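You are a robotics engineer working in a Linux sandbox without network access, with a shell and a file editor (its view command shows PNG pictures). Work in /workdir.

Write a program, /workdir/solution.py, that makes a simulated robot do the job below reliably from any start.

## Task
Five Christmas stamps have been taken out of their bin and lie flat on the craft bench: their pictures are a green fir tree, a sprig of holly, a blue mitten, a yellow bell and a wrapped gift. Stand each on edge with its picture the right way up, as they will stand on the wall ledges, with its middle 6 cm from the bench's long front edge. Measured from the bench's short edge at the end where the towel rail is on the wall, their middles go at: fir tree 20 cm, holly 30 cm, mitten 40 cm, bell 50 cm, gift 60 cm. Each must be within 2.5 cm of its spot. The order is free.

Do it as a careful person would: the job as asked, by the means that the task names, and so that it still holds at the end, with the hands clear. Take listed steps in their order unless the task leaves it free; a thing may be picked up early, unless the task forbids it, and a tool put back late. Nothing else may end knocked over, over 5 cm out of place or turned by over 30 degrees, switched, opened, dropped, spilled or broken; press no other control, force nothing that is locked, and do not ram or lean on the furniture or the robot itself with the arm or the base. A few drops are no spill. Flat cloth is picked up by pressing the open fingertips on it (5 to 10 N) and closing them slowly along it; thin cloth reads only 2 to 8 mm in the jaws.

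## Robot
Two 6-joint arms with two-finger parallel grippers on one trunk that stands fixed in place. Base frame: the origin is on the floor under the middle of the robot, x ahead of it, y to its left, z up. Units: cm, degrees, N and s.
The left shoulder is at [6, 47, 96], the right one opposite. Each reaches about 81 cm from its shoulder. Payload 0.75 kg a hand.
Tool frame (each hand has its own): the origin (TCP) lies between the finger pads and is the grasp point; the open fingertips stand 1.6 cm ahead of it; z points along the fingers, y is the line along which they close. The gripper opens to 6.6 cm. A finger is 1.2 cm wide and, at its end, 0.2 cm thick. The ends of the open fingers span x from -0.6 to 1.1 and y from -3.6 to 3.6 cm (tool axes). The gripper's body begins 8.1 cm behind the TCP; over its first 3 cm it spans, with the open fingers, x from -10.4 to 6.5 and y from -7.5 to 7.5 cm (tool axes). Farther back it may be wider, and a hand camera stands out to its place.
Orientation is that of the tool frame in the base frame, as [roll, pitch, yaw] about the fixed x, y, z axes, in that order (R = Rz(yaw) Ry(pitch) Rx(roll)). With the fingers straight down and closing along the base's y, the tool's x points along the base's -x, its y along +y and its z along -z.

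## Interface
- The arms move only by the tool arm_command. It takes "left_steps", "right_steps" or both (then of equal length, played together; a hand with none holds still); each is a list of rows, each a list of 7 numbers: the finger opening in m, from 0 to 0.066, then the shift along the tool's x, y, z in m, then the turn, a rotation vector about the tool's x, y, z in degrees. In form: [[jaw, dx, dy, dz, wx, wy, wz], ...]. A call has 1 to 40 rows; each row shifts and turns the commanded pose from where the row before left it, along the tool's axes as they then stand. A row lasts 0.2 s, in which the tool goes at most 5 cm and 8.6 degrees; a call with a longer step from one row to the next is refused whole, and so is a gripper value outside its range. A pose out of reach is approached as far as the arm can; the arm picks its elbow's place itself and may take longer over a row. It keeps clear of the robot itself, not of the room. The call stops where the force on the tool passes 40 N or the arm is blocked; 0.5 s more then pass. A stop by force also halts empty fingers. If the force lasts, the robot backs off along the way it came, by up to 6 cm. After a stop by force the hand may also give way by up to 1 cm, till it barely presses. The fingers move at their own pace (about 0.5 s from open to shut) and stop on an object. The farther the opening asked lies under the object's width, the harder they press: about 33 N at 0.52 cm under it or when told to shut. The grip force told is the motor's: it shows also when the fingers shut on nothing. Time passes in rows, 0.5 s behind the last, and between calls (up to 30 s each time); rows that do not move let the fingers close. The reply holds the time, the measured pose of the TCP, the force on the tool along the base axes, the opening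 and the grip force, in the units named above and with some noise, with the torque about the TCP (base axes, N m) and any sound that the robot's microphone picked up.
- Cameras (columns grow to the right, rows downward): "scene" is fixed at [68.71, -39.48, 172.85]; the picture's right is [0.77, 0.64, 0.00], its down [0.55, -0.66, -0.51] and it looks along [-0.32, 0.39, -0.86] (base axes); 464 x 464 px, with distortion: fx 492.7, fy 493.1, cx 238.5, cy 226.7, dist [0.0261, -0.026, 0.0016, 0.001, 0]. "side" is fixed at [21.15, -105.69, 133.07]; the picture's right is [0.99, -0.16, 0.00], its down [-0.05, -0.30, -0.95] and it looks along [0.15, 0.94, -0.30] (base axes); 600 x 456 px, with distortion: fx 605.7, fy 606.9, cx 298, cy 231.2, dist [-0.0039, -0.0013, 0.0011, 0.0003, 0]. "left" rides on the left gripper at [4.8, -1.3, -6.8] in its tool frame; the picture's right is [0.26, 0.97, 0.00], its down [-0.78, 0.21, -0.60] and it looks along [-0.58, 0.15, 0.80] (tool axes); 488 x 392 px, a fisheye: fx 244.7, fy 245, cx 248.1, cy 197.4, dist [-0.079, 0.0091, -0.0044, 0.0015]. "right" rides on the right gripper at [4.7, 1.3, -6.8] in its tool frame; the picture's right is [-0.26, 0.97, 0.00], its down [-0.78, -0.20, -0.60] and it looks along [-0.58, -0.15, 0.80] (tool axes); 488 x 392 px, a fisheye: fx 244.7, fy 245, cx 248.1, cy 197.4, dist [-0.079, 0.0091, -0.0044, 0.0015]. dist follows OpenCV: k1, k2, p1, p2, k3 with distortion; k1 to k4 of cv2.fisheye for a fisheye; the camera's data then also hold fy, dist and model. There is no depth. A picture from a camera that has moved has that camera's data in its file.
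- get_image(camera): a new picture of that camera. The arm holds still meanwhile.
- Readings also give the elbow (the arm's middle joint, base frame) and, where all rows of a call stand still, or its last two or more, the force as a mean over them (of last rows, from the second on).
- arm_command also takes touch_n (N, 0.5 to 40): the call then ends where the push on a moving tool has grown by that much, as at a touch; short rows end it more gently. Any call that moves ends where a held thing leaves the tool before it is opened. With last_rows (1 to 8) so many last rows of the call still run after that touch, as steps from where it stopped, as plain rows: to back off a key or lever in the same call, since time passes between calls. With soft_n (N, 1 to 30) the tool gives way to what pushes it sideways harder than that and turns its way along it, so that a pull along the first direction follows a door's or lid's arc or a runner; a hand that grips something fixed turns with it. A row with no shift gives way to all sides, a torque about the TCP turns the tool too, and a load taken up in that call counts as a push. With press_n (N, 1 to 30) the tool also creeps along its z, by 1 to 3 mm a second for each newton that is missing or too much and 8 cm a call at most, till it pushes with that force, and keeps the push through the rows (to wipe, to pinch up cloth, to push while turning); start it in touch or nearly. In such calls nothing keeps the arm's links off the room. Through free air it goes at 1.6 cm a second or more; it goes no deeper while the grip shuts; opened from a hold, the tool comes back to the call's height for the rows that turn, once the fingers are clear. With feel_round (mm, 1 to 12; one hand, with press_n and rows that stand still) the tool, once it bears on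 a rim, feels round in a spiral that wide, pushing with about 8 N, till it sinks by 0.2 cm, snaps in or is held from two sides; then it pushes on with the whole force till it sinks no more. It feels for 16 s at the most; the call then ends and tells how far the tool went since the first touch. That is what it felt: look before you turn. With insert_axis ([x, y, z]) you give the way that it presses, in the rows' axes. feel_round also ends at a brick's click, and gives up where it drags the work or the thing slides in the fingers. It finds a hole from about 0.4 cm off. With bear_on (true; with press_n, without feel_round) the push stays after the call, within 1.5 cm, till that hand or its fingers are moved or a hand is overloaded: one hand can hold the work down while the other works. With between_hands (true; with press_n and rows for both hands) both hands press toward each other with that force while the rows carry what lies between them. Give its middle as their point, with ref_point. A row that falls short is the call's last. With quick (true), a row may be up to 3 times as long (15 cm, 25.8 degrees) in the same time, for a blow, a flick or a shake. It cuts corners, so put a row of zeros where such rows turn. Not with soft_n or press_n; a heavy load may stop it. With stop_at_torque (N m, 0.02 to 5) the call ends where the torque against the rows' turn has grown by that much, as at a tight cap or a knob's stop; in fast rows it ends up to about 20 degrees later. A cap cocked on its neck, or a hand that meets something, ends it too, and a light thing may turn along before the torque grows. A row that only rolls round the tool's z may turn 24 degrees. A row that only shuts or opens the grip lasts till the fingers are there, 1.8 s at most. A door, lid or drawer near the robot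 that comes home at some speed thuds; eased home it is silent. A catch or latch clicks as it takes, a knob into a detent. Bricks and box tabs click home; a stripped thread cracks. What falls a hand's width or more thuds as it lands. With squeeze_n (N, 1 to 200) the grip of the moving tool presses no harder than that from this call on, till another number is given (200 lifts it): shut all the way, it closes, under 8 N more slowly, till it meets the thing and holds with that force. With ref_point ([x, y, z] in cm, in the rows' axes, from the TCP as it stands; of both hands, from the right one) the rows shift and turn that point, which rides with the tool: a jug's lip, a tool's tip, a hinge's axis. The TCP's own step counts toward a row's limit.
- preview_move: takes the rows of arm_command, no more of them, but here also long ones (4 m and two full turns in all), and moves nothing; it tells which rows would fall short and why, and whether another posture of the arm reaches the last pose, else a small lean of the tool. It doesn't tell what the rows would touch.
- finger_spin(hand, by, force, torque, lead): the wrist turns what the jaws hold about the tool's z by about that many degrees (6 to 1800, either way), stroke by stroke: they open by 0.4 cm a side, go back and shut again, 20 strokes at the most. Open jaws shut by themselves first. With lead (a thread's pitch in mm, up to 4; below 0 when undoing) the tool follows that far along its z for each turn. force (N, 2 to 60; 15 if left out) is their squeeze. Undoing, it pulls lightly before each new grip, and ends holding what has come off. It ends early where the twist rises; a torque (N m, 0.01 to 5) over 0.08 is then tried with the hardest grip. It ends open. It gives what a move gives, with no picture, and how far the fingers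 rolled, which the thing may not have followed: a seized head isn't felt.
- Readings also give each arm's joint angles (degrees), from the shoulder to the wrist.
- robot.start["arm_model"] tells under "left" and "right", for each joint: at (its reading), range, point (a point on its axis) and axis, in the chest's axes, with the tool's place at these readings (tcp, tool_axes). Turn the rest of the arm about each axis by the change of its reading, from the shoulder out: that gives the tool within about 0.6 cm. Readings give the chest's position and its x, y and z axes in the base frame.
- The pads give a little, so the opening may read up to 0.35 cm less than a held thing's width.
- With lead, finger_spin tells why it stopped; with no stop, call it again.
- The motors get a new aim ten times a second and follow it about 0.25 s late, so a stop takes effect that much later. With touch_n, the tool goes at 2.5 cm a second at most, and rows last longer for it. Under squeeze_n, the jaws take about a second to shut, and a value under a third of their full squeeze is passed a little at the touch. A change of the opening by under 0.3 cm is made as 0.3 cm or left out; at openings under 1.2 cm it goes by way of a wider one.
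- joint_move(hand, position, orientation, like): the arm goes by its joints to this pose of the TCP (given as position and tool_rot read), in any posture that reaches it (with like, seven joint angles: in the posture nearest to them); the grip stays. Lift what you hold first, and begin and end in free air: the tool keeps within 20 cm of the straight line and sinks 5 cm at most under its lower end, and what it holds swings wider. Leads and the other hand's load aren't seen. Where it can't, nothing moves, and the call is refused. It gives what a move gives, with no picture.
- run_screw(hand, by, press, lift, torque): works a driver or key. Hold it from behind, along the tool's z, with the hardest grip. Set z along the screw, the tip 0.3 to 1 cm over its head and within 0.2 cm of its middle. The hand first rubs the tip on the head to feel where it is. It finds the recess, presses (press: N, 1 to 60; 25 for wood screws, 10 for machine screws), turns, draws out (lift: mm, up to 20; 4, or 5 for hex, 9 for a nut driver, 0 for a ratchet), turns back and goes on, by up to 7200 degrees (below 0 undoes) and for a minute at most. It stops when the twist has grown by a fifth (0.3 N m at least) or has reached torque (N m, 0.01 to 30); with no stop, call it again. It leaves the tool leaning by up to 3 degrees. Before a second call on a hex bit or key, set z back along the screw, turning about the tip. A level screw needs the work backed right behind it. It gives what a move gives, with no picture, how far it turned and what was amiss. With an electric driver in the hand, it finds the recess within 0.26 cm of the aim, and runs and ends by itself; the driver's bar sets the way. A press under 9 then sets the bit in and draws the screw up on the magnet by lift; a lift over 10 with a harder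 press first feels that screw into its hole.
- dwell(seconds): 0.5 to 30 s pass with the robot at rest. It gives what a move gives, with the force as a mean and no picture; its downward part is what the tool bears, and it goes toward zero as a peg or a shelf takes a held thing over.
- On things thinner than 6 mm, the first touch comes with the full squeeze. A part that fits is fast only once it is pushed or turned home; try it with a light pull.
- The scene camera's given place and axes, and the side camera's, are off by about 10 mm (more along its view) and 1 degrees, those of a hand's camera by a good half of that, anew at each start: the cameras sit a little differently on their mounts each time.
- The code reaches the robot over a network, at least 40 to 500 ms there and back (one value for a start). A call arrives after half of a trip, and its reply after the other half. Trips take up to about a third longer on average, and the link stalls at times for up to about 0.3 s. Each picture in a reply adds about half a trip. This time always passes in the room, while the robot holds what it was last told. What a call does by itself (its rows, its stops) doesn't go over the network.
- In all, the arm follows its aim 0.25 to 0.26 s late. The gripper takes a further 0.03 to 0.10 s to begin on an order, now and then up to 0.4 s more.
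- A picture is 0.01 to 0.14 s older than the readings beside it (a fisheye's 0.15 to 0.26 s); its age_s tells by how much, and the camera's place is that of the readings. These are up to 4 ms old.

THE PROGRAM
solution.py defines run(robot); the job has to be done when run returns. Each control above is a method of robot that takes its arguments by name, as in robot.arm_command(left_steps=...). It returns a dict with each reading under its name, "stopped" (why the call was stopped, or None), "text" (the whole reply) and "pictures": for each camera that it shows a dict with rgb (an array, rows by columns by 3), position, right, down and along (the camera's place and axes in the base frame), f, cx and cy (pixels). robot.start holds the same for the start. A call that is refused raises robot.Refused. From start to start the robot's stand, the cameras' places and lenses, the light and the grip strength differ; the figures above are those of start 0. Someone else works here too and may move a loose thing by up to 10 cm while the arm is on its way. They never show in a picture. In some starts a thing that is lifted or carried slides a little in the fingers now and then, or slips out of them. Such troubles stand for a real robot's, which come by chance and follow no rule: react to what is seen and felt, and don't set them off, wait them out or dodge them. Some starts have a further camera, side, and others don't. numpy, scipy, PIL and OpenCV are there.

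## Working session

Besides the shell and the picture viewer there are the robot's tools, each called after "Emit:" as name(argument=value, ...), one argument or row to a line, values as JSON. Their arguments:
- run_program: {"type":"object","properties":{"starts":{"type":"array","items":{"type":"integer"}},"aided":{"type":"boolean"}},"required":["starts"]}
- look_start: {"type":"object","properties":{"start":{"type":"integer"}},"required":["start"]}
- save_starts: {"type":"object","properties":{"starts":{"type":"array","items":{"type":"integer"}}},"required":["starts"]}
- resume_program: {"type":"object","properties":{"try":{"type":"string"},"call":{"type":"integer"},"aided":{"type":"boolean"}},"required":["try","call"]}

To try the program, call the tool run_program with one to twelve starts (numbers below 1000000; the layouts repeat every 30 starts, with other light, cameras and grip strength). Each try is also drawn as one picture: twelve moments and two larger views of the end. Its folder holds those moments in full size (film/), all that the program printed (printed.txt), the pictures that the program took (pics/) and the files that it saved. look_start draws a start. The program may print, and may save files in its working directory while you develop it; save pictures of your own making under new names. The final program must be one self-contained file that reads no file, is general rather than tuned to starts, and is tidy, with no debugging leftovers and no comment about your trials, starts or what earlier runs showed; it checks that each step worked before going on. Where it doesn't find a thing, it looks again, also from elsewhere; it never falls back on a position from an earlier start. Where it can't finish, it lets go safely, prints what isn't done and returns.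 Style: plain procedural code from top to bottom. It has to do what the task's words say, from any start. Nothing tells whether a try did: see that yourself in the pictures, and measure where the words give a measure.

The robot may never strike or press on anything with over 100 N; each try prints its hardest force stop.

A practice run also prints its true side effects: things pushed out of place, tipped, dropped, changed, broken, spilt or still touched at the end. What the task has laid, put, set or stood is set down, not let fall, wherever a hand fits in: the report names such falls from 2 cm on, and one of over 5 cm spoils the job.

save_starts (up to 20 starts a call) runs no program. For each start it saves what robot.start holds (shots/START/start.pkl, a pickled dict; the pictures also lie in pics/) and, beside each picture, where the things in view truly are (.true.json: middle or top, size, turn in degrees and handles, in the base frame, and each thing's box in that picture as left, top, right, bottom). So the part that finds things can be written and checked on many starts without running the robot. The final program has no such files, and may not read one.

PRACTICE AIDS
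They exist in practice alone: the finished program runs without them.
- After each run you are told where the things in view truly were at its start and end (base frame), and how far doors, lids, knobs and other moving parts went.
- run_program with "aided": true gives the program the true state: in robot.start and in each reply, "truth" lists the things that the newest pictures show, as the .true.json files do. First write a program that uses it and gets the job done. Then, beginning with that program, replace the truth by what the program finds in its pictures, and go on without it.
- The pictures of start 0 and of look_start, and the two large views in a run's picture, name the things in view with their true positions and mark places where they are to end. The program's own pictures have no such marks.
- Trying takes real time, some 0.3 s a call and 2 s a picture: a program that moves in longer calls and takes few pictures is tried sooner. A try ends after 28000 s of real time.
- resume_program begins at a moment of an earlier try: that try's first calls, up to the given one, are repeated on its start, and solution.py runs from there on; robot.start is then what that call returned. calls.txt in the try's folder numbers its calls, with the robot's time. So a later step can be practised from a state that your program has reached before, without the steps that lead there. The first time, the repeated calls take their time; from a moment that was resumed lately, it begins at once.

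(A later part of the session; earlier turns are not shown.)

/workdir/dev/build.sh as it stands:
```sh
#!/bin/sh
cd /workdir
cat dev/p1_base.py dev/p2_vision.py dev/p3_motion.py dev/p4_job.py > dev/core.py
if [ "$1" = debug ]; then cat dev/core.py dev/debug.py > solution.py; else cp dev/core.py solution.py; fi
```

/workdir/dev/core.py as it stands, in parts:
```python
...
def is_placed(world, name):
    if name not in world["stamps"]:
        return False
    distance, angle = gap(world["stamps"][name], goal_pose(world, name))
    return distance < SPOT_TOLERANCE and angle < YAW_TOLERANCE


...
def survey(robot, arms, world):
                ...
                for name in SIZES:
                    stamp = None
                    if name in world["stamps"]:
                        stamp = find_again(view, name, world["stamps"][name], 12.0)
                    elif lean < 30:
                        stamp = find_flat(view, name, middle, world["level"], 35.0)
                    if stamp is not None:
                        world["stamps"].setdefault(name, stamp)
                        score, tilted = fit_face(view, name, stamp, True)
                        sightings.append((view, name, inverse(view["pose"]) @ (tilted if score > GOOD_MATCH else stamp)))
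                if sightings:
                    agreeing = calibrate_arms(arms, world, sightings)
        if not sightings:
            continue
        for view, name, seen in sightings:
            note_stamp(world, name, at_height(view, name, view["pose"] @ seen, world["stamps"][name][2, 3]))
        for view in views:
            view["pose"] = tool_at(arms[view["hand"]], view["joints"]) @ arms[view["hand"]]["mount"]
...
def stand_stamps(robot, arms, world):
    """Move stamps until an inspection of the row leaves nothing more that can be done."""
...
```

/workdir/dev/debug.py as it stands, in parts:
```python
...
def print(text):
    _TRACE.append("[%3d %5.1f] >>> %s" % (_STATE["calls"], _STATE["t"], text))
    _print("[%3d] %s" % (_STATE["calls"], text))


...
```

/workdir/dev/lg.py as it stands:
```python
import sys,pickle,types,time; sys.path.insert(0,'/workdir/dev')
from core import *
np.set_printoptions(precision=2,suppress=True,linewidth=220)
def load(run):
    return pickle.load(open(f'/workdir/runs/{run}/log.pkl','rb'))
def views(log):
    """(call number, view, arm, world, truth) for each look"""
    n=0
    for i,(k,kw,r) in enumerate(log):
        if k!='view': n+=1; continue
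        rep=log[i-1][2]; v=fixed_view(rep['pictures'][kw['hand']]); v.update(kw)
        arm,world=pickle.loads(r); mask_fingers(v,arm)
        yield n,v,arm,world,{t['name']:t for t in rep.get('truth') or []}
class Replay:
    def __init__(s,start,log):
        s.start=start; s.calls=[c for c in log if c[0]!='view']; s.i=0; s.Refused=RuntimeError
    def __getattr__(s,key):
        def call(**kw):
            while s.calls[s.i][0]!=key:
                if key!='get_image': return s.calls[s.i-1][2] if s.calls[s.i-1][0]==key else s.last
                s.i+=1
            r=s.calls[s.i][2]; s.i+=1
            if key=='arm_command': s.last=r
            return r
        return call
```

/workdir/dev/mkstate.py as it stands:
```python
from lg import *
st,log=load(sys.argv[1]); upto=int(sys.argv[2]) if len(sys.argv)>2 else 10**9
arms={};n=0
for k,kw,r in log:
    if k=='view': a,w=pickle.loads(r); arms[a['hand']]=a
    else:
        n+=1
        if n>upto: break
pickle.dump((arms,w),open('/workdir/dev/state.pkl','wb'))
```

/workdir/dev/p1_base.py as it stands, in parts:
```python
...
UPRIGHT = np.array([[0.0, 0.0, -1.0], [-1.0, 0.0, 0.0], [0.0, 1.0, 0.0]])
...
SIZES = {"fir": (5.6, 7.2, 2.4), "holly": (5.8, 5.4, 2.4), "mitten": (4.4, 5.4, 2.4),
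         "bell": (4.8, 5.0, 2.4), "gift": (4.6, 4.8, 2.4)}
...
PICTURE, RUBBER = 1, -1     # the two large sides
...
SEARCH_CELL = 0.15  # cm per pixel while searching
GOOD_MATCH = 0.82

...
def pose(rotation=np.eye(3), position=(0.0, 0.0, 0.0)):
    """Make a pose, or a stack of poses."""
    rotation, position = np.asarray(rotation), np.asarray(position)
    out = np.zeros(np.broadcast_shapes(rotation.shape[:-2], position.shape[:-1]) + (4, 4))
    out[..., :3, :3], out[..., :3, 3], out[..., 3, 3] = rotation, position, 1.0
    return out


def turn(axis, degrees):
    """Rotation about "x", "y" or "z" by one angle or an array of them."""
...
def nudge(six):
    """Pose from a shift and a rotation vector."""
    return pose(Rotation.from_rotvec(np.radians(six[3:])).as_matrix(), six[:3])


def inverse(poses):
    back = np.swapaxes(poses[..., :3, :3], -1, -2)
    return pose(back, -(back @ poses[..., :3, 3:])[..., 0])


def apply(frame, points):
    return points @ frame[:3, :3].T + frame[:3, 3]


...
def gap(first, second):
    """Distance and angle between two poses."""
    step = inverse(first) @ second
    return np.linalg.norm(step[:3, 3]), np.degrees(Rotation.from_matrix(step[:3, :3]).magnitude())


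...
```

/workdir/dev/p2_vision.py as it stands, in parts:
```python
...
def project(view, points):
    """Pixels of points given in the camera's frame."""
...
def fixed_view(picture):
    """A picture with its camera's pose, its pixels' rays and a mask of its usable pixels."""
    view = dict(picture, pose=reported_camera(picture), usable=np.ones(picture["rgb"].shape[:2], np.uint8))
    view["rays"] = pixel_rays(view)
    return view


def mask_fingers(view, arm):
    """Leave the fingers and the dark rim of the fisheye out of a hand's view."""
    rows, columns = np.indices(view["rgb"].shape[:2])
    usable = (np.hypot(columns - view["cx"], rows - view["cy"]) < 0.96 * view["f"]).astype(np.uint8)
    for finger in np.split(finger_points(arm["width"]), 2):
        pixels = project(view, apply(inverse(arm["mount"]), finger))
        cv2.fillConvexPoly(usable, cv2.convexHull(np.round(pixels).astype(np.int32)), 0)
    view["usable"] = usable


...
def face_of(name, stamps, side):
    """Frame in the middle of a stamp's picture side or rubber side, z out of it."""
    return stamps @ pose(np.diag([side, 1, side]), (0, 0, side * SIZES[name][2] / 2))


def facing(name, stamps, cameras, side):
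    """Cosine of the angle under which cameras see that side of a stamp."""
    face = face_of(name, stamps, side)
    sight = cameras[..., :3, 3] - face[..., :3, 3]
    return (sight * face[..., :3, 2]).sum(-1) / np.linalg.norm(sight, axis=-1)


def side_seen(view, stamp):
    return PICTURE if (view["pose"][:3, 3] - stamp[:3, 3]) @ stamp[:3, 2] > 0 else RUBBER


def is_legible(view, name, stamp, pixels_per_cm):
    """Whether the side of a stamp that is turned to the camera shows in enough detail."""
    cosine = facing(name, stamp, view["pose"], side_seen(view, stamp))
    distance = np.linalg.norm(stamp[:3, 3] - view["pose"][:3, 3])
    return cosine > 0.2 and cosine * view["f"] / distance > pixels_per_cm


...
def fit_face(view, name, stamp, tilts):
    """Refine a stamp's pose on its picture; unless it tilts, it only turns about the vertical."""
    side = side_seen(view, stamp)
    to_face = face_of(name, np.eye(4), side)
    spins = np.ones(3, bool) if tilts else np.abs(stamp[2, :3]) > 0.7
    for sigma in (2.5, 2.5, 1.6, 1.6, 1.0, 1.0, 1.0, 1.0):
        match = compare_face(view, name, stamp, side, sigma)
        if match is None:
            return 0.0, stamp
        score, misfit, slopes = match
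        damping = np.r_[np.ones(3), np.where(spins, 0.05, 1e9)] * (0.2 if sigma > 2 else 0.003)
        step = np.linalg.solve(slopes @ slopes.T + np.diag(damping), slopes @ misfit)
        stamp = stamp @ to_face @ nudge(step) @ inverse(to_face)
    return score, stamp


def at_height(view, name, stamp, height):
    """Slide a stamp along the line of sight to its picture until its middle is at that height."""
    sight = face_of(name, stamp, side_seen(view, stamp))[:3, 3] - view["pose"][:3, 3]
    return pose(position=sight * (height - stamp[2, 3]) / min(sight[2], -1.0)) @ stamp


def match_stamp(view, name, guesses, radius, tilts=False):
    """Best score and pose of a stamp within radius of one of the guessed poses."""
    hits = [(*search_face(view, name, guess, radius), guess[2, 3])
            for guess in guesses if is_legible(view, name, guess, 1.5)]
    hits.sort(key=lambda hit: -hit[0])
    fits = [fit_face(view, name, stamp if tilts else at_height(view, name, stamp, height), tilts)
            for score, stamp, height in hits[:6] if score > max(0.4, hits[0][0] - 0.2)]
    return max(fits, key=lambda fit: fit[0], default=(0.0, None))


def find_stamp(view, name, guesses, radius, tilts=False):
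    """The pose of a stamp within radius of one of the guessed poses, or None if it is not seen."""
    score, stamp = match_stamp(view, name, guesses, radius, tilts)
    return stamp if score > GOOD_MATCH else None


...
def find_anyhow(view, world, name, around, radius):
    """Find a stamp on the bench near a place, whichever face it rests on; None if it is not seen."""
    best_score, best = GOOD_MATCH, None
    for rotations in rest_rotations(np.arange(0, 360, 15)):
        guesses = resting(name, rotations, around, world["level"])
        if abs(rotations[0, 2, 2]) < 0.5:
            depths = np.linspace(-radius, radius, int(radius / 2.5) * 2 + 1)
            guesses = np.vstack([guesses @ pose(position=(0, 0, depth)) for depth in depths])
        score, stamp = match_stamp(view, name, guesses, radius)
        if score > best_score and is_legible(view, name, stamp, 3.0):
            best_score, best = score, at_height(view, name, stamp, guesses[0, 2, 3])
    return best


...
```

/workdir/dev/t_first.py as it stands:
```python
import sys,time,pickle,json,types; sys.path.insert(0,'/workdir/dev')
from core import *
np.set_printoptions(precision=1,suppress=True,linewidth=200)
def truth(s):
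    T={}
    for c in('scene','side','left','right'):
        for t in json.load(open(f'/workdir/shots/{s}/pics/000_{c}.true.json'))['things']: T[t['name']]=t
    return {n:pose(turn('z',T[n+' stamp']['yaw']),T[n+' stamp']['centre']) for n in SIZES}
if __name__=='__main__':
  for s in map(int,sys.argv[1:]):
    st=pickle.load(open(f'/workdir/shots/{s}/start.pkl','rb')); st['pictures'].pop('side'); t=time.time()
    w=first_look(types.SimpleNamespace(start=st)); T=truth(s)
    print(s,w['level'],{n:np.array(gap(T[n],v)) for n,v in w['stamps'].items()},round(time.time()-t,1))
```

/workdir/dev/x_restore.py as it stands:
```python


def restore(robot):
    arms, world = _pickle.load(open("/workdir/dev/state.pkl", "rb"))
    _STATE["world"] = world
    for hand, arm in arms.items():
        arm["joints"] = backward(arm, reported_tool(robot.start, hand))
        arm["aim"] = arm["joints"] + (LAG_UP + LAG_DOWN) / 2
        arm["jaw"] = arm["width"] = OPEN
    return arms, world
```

```bash
cd /workdir && python - <<'EOF'
p='dev/p1_base.py'; s=open(p).read()
s=s.replace('GOOD_MATCH = 0.82','GOOD_MATCH = {PICTURE: 0.84, RUBBER: 0.6}   # correlation from which a side counts as recognised')
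open(p,'w').write(s)
p='dev/p2_vision.py'; s=open(p).read()
s=s.replace('''    view["usable"] = usable
''','''    view["usable"] = cv2.erode(usable, np.ones((7, 7), np.uint8))
''')
s=s.replace('''    """Refine a stamp's pose on its picture; unless it tilts, it only turns about the vertical."""''','''    """Refine a stamp's pose on the side that the view shows; give the match's merit and the pose.

    The merit is positive for a good match. Unless it tilts, the stamp only turns about the vertical.
    """''')
s=s.replace('''        if match is None:
            return 0.0, stamp''','''        if match is None:
            return -1.0, stamp''')
s=s.replace('''        stamp = stamp @ to_face @ nudge(step) @ inverse(to_face)
    return score, stamp''','''        stamp = stamp @ to_face @ nudge(step) @ inverse(to_face)
    return (score - GOOD_MATCH[side]) / (1 - GOOD_MATCH[side]), stamp''')
s=s.replace('"""Best score and pose of a stamp','"""Best merit and pose of a stamp')
s=s.replace('default=(0.0, None))','default=(-1.0, None))')
s=s.replace('''    score, stamp = match_stamp(view, name, guesses, radius, tilts)
    return stamp if score > GOOD_MATCH else None''','''    merit, stamp = match_stamp(view, name, guesses, radius, tilts)
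    return stamp if merit > 0 else None''')
s=s.replace('best_score, best = GOOD_MATCH, None','best_merit, best = 0.0, None')
s=s.replace('''        score, stamp = match_stamp(view, name, guesses, radius)
        if score > best_score and is_legible(view, name, stamp, 3.0):
            best_score, best = score,''','''        merit, stamp = match_stamp(view, name, guesses, radius)
        if merit > best_merit and is_legible(view, name, stamp, 3.0):
            best_merit, best = merit,''')
open(p,'w').write(s)
p='dev/p4_job.py'; s=open(p).read()
s=s.replace('score, tilted = fit_face','merit, tilted = fit_face').replace('tilted if score > GOOD_MATCH else','tilted if merit > 0 else')
open(p,'w').write(s)
EOF
sh dev/build.sh debug
cat > dev/t_any.py <<'EOF'
from lg import *
import core
cv2.setNumThreads(1)
rng=np.random.default_rng(int(sys.argv[1])); share=float(sys.argv[2])
def truth_pose(t,name,level=86.0):
    z=t['centre'][2]-level
    if abs(z-1.2)<0.06 and abs(t['tilt']-90)<2: return pose(turn('z',t['yaw']),t['centre'])
    if abs(z-SIZES[name][1]/2)<0.06 and t['tilt']<2: return pose(turn('z',t['yaw']+90)@UPRIGHT,t['centre'])
fits=[]
inner=core.fit_face
def ff(*a):
    o=inner(*a); fits.append(o); return o
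core.fit_face=ff
out=[]
for run in sys.argv[3:]:
    st,log=load(run)
    for n,v,arm,world,tr in views(log):
        if world is None: continue
        for name in SIZES:
            t=tr.get(name+' stamp')
            T=t and truth_pose(t,name)
            if T is None or rng.random()>share*(2 if name=='holly' else 1): continue
            R=rng.choice([3.0,13.0]); around=T[:3,3]+rng.uniform(-.6,.6,3)*R
            fits.clear(); t0=time.time()
            S=find_anyhow(v,world,name,around,R)
            side=side_seen(v,T); cos=facing(name,T,v['pose'],side); d=gap(T,v['pose'])[0]
            px=project(v,apply(inverse(v['pose']),apply(face_of(name,T,side),np.array([[0,0,0],[1.5,1.5,0],[-1.5,1.5,0],[1.5,-1.5,0],[-1.5,-1.5,0]])))).astype(int)
            vis=np.mean([0<=x<488 and 0<=y<392 and v['usable'][y,x] for x,y in px])
            ok=[m for m,F in fits if gap(F,T)[1]<12 and gap(at_height(v,name,F,T[2,3]),T)[0]<2.5]
            bad=[(m,gap(F,T)[1],side_seen(v,F)) for m,F in fits if not(gap(F,T)[1]<25 and gap(at_height(v,name,F,T[2,3]),T)[0]<4) and is_legible(v,name,F,3.0)]
            res='none' if S is None else 'right' if gap(S,T)[0]<2.5 and gap(S,T)[1]<12 else 'WRONG'
            out.append((run,n,name,side,cos,d,vis,R,res,max(ok,default=-9),max(bad,default=(-9,0,0)),time.time()-t0,T[2,3]>88))
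pickle.dump(out,open('/tmp/any%s.pkl'%sys.argv[1],'wb'))
EOF
cat > dev/t_any_rep.py <<'EOF'
import pickle,numpy as np,collections
out=pickle.load(open('/tmp/any1.pkl','rb'))+pickle.load(open('/tmp/any2.pkl','rb'))
print(collections.Counter((o[8],o[3],o[6]==1 and o[4]*245/o[5]>3.3 and o[4]>.25) for o in out), 'time',[np.mean([o[11] for o in out if o[7]==R]).round(1) for R in(3,13)])
for o in out:
    clear=o[6]==1 and o[4]*245/o[5]>3.3 and o[4]>.25 and o[3]==1
    if o[8]=='WRONG' or (clear and o[8]=='none') or (o[8]=='right' and o[9]-o[10][0]<0.25):
        print(o[0][4:],o[1],o[2],o[3],'cos %.2f d %.0f vis %.1f R%d'%o[4:8],o[8],'true %.2f'%o[9],'false %.2f at %.0f side %d'%o[10],'standing'*int(o[12]))
print('true merit pct',np.percentile([o[9] for o in out if o[8]=='right'],(0,5,25,50)).round(2))
EOF
cd dev; export OMP_NUM_THREADS=1 OPENBLAS_NUM_THREADS=1; (timeout 570 python t_any.py 1 0.12 005_start2 006_start0 006_start1 & timeout 570 python t_any.py 2 0.12 006_start4 006_start5 006_start6; wait); python t_any_rep.py
```

```text
Counter({('none', 1, np.False_): 97, ('right', 1, np.True_): 40, ('none', -1, np.False_): 30, ('right', 1, np.False_): 11, ('none', 1, np.True_): 3, ('right', -1, np.False_): 1}) time [np.float64(0.6), np.float64(3.8)]
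start5 43 bell 1 cos 0.50 d 28 vis 1.0 R13 none true -9.00 false -9.00 at 0 side 0 
start6 51 holly 1 cos 0.77 d 16 vis 1.0 R13 none true -3.10 false -2.89 at 118 side 1 
start6 57 holly 1 cos 0.72 d 15 vis 1.0 R3 none true -9.00 false -9.00 at 0 side 0 
start6 142 holly 1 cos 0.72 d 13 vis 0.8 R13 right true -9.00 false -0.17 at 78 side 1 standing
true merit pct [-9.    0.49  0.73  0.8 ]
```

```bash
cd /workdir/dev && cat > t_holly.py <<'EOF'
from lg import *
cv2.setNumThreads(1)
def truth_pose(t,name,level=86.0):
    z=t['centre'][2]-level
    if abs(z-1.2)<0.06 and abs(t['tilt']-90)<2: return pose(turn('z',t['yaw']),t['centre'])
    if abs(z-SIZES[name][1]/2)<0.06 and t['tilt']<2: return pose(turn('z',t['yaw']+90)@UPRIGHT,t['centre'])
M=[]
for run in sys.argv[1:]:
    st,log=load(run)
    for n,v,arm,world,tr in views(log):
        t=tr.get('holly stamp'); T=t and truth_pose(t,'holly')
        if world is None or T is None or T[2,3]>88: continue
        m=[match_stamp(v,'holly',[T@pose(turn('z',a))],3.0)[0] for a in (0,120,-120)]
        if max(m)>0: M.append((m[0],max(m[1:]),facing('holly',T,v['pose'],1),gap(T,v['pose'])[0],n))
M=np.array(M); print(len(M)); print(M[np.argsort(M[:,0]-M[:,1])[:14]]); print(np.percentile(M[:,0]-M[:,1],(10,50)))
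EOF
python t_holly.py 005_start2 006_start{0,1,3,4,5,6}
cat > t_first2.py <<'EOF'
from lg import *
from t_first import truth
M=[]
for s in range(40):
    st=pickle.load(open(f'/workdir/shots/{s}/start.pkl','rb')); T=truth(s)['holly']; v=fixed_view(st['pictures']['scene'])
    m=[match_stamp(v,'holly',[T@pose(turn('z',a))],6.0)[0] for a in (0,120,-120)]
    M.append((m[0],max(m[1:]),s))
M=np.array(M); print(M[np.argsort(M[:,0]-M[:,1])[:8]])
EOF
python t_first2.py
```

```text
57
[[  0.87   0.82   0.28  22.37  40.  ]
 [  0.89   0.74   0.38  26.79  29.  ]
 [  0.73   0.57   0.65  10.91  30.  ]
 [  0.81   0.64   0.8   12.91  68.  ]
 [  0.74   0.54   0.78  13.08  28.  ]
 [  0.77   0.55   0.81  14.58 118.  ]
 [  0.76   0.54   0.8   12.9  106.  ]
 [  0.93   0.7    0.35  14.47  38.  ]
 [  0.79   0.56   0.99  14.46 118.  ]
 [  0.85   0.61   0.92  14.64 116.  ]
 [  0.83   0.55   0.99  14.73  42.  ]
 [  0.73   0.45   0.69  10.54 108.  ]
 [  0.92   0.63   0.47  15.11  32.  ]
 [  0.92   0.64   0.44  15.04  34.  ]]
[0.22 0.41]
[[ 0.9  0.7 33. ]
 [ 0.9  0.7 34. ]
 [ 0.9  0.7  3. ]
 [ 0.9  0.6 25. ]
 [ 0.9  0.7 36. ]
 [ 0.9  0.6  8. ]
 [ 0.9  0.3 22. ]
 [ 0.9  0.3 28. ]]
```

```bash
cd /workdir && cat > dev/x_recover.py <<'EOF'


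def _run(robot):
    arms, world = restore(robot)
    world["failed grips"] = []
    stand_stamps(robot, arms, world)
    print(str([name for name in SIZES if not is_placed(world, name)]))
EOF
(cd dev; python mkstate.py 006_start3); cat dev/core.py dev/debug.py dev/x_restore.py dev/x_recover.py > solution.py; tail -3 runs/009_start3/calls.txt
```

```text
234 645.8 s get_image
235 651.8 s arm_command
236 651.9 s get_image
```

Emit:
resume_program(
  try="009_start3",
  call=235,
  aided=true,
)

```text
start 3: the program ran to its end; ended at 1092 s after 112 calls; force stops 0; side effects: none; picture: runs/010_start3/film.png
truly, at the start (base frame, cm): fir stamp middle [44.8, -6.5, 87.2], turned -96.0 degrees; holly stamp middle [46.0, 4.4, 87.2], turned -96.0 degrees; mitten stamp middle [42.8, -28.5, 87.2], turned -96.0 degrees; bell stamp middle [43.7, -17.5, 87.2], turned -96.0 degrees; gift stamp middle [41.4, -39.4, 87.2], turned -96.0 degrees; stamp brush middle [53.3, -32.5, 87.7], turned -88.0 degrees; leaf stamp middle [51.7, -48.4, 87.2], turned -86.0 degrees; greeting stamp middle [51.4, -62.4, 87.2], turned -100.0 degrees; daisy stamp middle [62.6, -50.5, 87.2], turned -91.0 degrees; star stamp middle [61.6, -60.4, 87.2], turned -108.0 degrees; thanks stamp middle [69.2, -29.0, 87.6], turned -3.0 degrees; small card middle [57.8, -11.3, 86.1], turned -8.0 degrees; bin lid middle [76.2, -34.2, 93.2], turned -6.0 degrees
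truly, at the end (base frame, cm): fir stamp middle [32.7, 7.4, 89.6], turned -95.0 degrees; holly stamp middle [31.8, -2.6, 88.7], turned -95.0 degrees; mitten stamp middle [30.7, -12.2, 88.7], turned -95.0 degrees; bell stamp middle [29.7, -21.9, 88.5], turned -95.0 degrees; gift stamp middle [28.6, -31.9, 88.4], turned -95.0 degrees; stamp brush middle [53.3, -32.5, 87.7], turned -88.0 degrees; crumpled paper middle [56.7, 18.3, 87.8], turned -96.0 degrees; leaf stamp middle [51.7, -48.4, 87.2], turned -86.0 degrees; small card middle [57.8, -11.3, 86.1], turned -8.0 degrees
truly, parts that move: top paper cabinet drawer slides from 0 (shut) to 605 (open) mm: 0 at the start, 0 to 0 on the way, 0 at the end; embossing plate turns from -1 (shut) to 98 (open) degrees: -1 at the start, -1 to -1 on the way, -1 at the end; press bed slides from 0 (shut) to 200 (open) mm: 0 at the start, 0 to 0 on the way, 0 at the end; second paper cabinet drawer slides from 0 (shut) to 605 (open) mm: 0 at the start, 0 to 0 on the way, 0 at the end; press roller turns from 0 (shut) to 360 (open) degrees: 0 at the start, 0 to 0 on the way, 0 at the end; third paper cabinet drawer slides from 0 (shut) to 605 (open) mm: 0 at the start, 0 to 0 on the way, 0 at the end; press crank turns from 0 (shut) to 1440 (open) degrees: 0 at the start, 0 to 0 on the way, 0 at the end
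[112] []
```

```bash
cd /workdir && grep -v "slide\|calibrate_arms" runs/010_start3/trace.txt | cut -c1-180
```

```text
[ 13 719.8] look_for fir [39.32 17.44 87.29] up[ 0.  0. -1.] (10.9s)
[ 18 748.9] look_for mitten [ 36.1  -20.69  87.29] up[-0.  0. -1.] (7.3s)
[ 22 771.1] look_for bell [ 34.37 -32.66  87.29] up[-0. -0. -1.] (6.2s)
[ 27 794.6] look_for gift [ 33.74 -42.76  87.29] up[ 0. -0. -1.] (7.5s)
[ 27 794.6] inspect_row holly 0.24/0 fir 12.26/173 mitten 10.20/174 bell 11.53/166 gift 11.76/180 (36.9s)
[ 27 794.6] plan fir left from [12.05 -9.61  1.2 ] up[ 0.  0. -1.] lean 25.0 yaw 10.0 to [  7.5 -18.    1.2] up[ 0.  0. -1.] lean 25.0 yaw 30.0 close[1. 0. 0.] (0.1s)
[ 34 820.9] pick True width 5.50 (1.8s)
[ 35 822.5] held_pose [0. 0. 0. 0. 0. 0.] UNSEEN w 5.50 (0.0s)
[ 36 826.1] held_pose [0. 0. 0. 0. 0. 0.] UNSEEN w 5.50 (0.0s)
[ 40 833.0] carry fir rests off [-0.17  0.31  0.    0.    0.   -0.37] (0.6s)
[ 40 833.0] plan fir left from [  7.86 -17.99   1.2 ] up[ 0.  0. -1.] lean -55.0 yaw -150.0 to [  6.  -20.    3.6] up[0. 1. 0.] lean 35.0 yaw -0.0 close[-1.  0.  0.] (0.0s)
[ 47 860.6] pick True width 5.50 (1.3s)
[ 48 862.1] held_pose [0. 0. 0. 0. 0. 0.] UNSEEN w 5.50 (0.0s)
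[ 50 876.1] held_pose [0. 0. 0. 0. 0. 0.] UNSEEN w 5.50 (0.0s)
[ 56 889.3] look_for fir [32.52  7.56 89.69] up[-0.  1. -0.] (4.3s)
[ 56 889.3] carry fir rests off [ 0.07  0.   -0.17  0.   -0.27 -0.  ] (4.6s)
[ 56 889.3] plan mitten right from [ 12.3  -47.88   1.2 ] up[-0.  0. -1.] lean -45.0 yaw 171.0 to [  6.  -40.    2.7] up[0. 1. 0.] lean 45.0 yaw -0.0 close[-1.  0.  0.] (0.0s)
[ 64 928.6] pick True width 4.29 (1.4s)
[ 65 930.2] held_pose [0. 0. 0. 0. 0. 0.] UNSEEN w 4.29 (0.0s)
[ 67 945.1] held_pose [0. 0. 0. 0. 0. 0.] UNSEEN w 4.29 (0.0s)
[ 72 953.2] carry mitten rests off [-0.02  0.   -0.2   0.    1.17 -0.  ] (0.5s)
[ 72 953.2] plan bell right from [ 11.67 -59.95   1.2 ] up[-0. -0. -1.] lean 30.0 yaw 20.0 to [  6.  -50.    2.5] up[0. 1. 0.] lean -60.0 yaw 180.0 close[1. 0. 0.] (0.0s)
[ 78 971.0] pick True width 4.69 (0.9s)
[ 79 972.6] held_pose [0. 0. 0. 0. 0. 0.] UNSEEN w 4.69 (0.0s)
[ 81 985.5] held_pose [0. 0. 0. 0. 0. 0.] UNSEEN w 4.69 (0.0s)
[ 90 1012.7] look_for bell [ 29.58 -21.94  88.59] up[0. 1. 0.] (4.0s)
[ 90 1012.7] carry bell rests off [-0.28  0.    0.08 -0.    0.5   0.  ] (4.5s)
[ 90 1012.7] plan gift right from [ 11.95 -70.08   1.2 ] up[ 0. -0. -1.] lean 30.0 yaw 0.0 to [  6.  -60.    2.4] up[0. 1. 0.] lean -60.0 yaw 180.0 close[1. 0. 0.] (0.0s)
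[ 96 1033.5] pick True width 4.49 (1.0s)
[ 97 1035.0] held_pose [0. 0. 0. 0. 0. 0.] UNSEEN w 4.49 (0.0s)
[ 99 1048.8] held_pose [0. 0. 0. 0. 0. 0.] UNSEEN w 4.49 (0.0s)
[108 1076.3] look_for gift [ 28.53 -31.97  88.49] up[ 0.  1. -0.] (3.5s)
[108 1076.3] carry gift rests off [-0.2   0.    0.22  0.    0.59  0.  ] (4.5s)
[112 1092.2] inspect_row holly 0.19/0 mitten 0.22/0 fir 0.21/0 bell 0.33/1 gift 0.37/1 (4.9s)
[112 1092.2] >>> []
```

```bash
cd /workdir && sh dev/build.sh debug && cp dev/p?_*.py bak/
```

```text
(no output)
```

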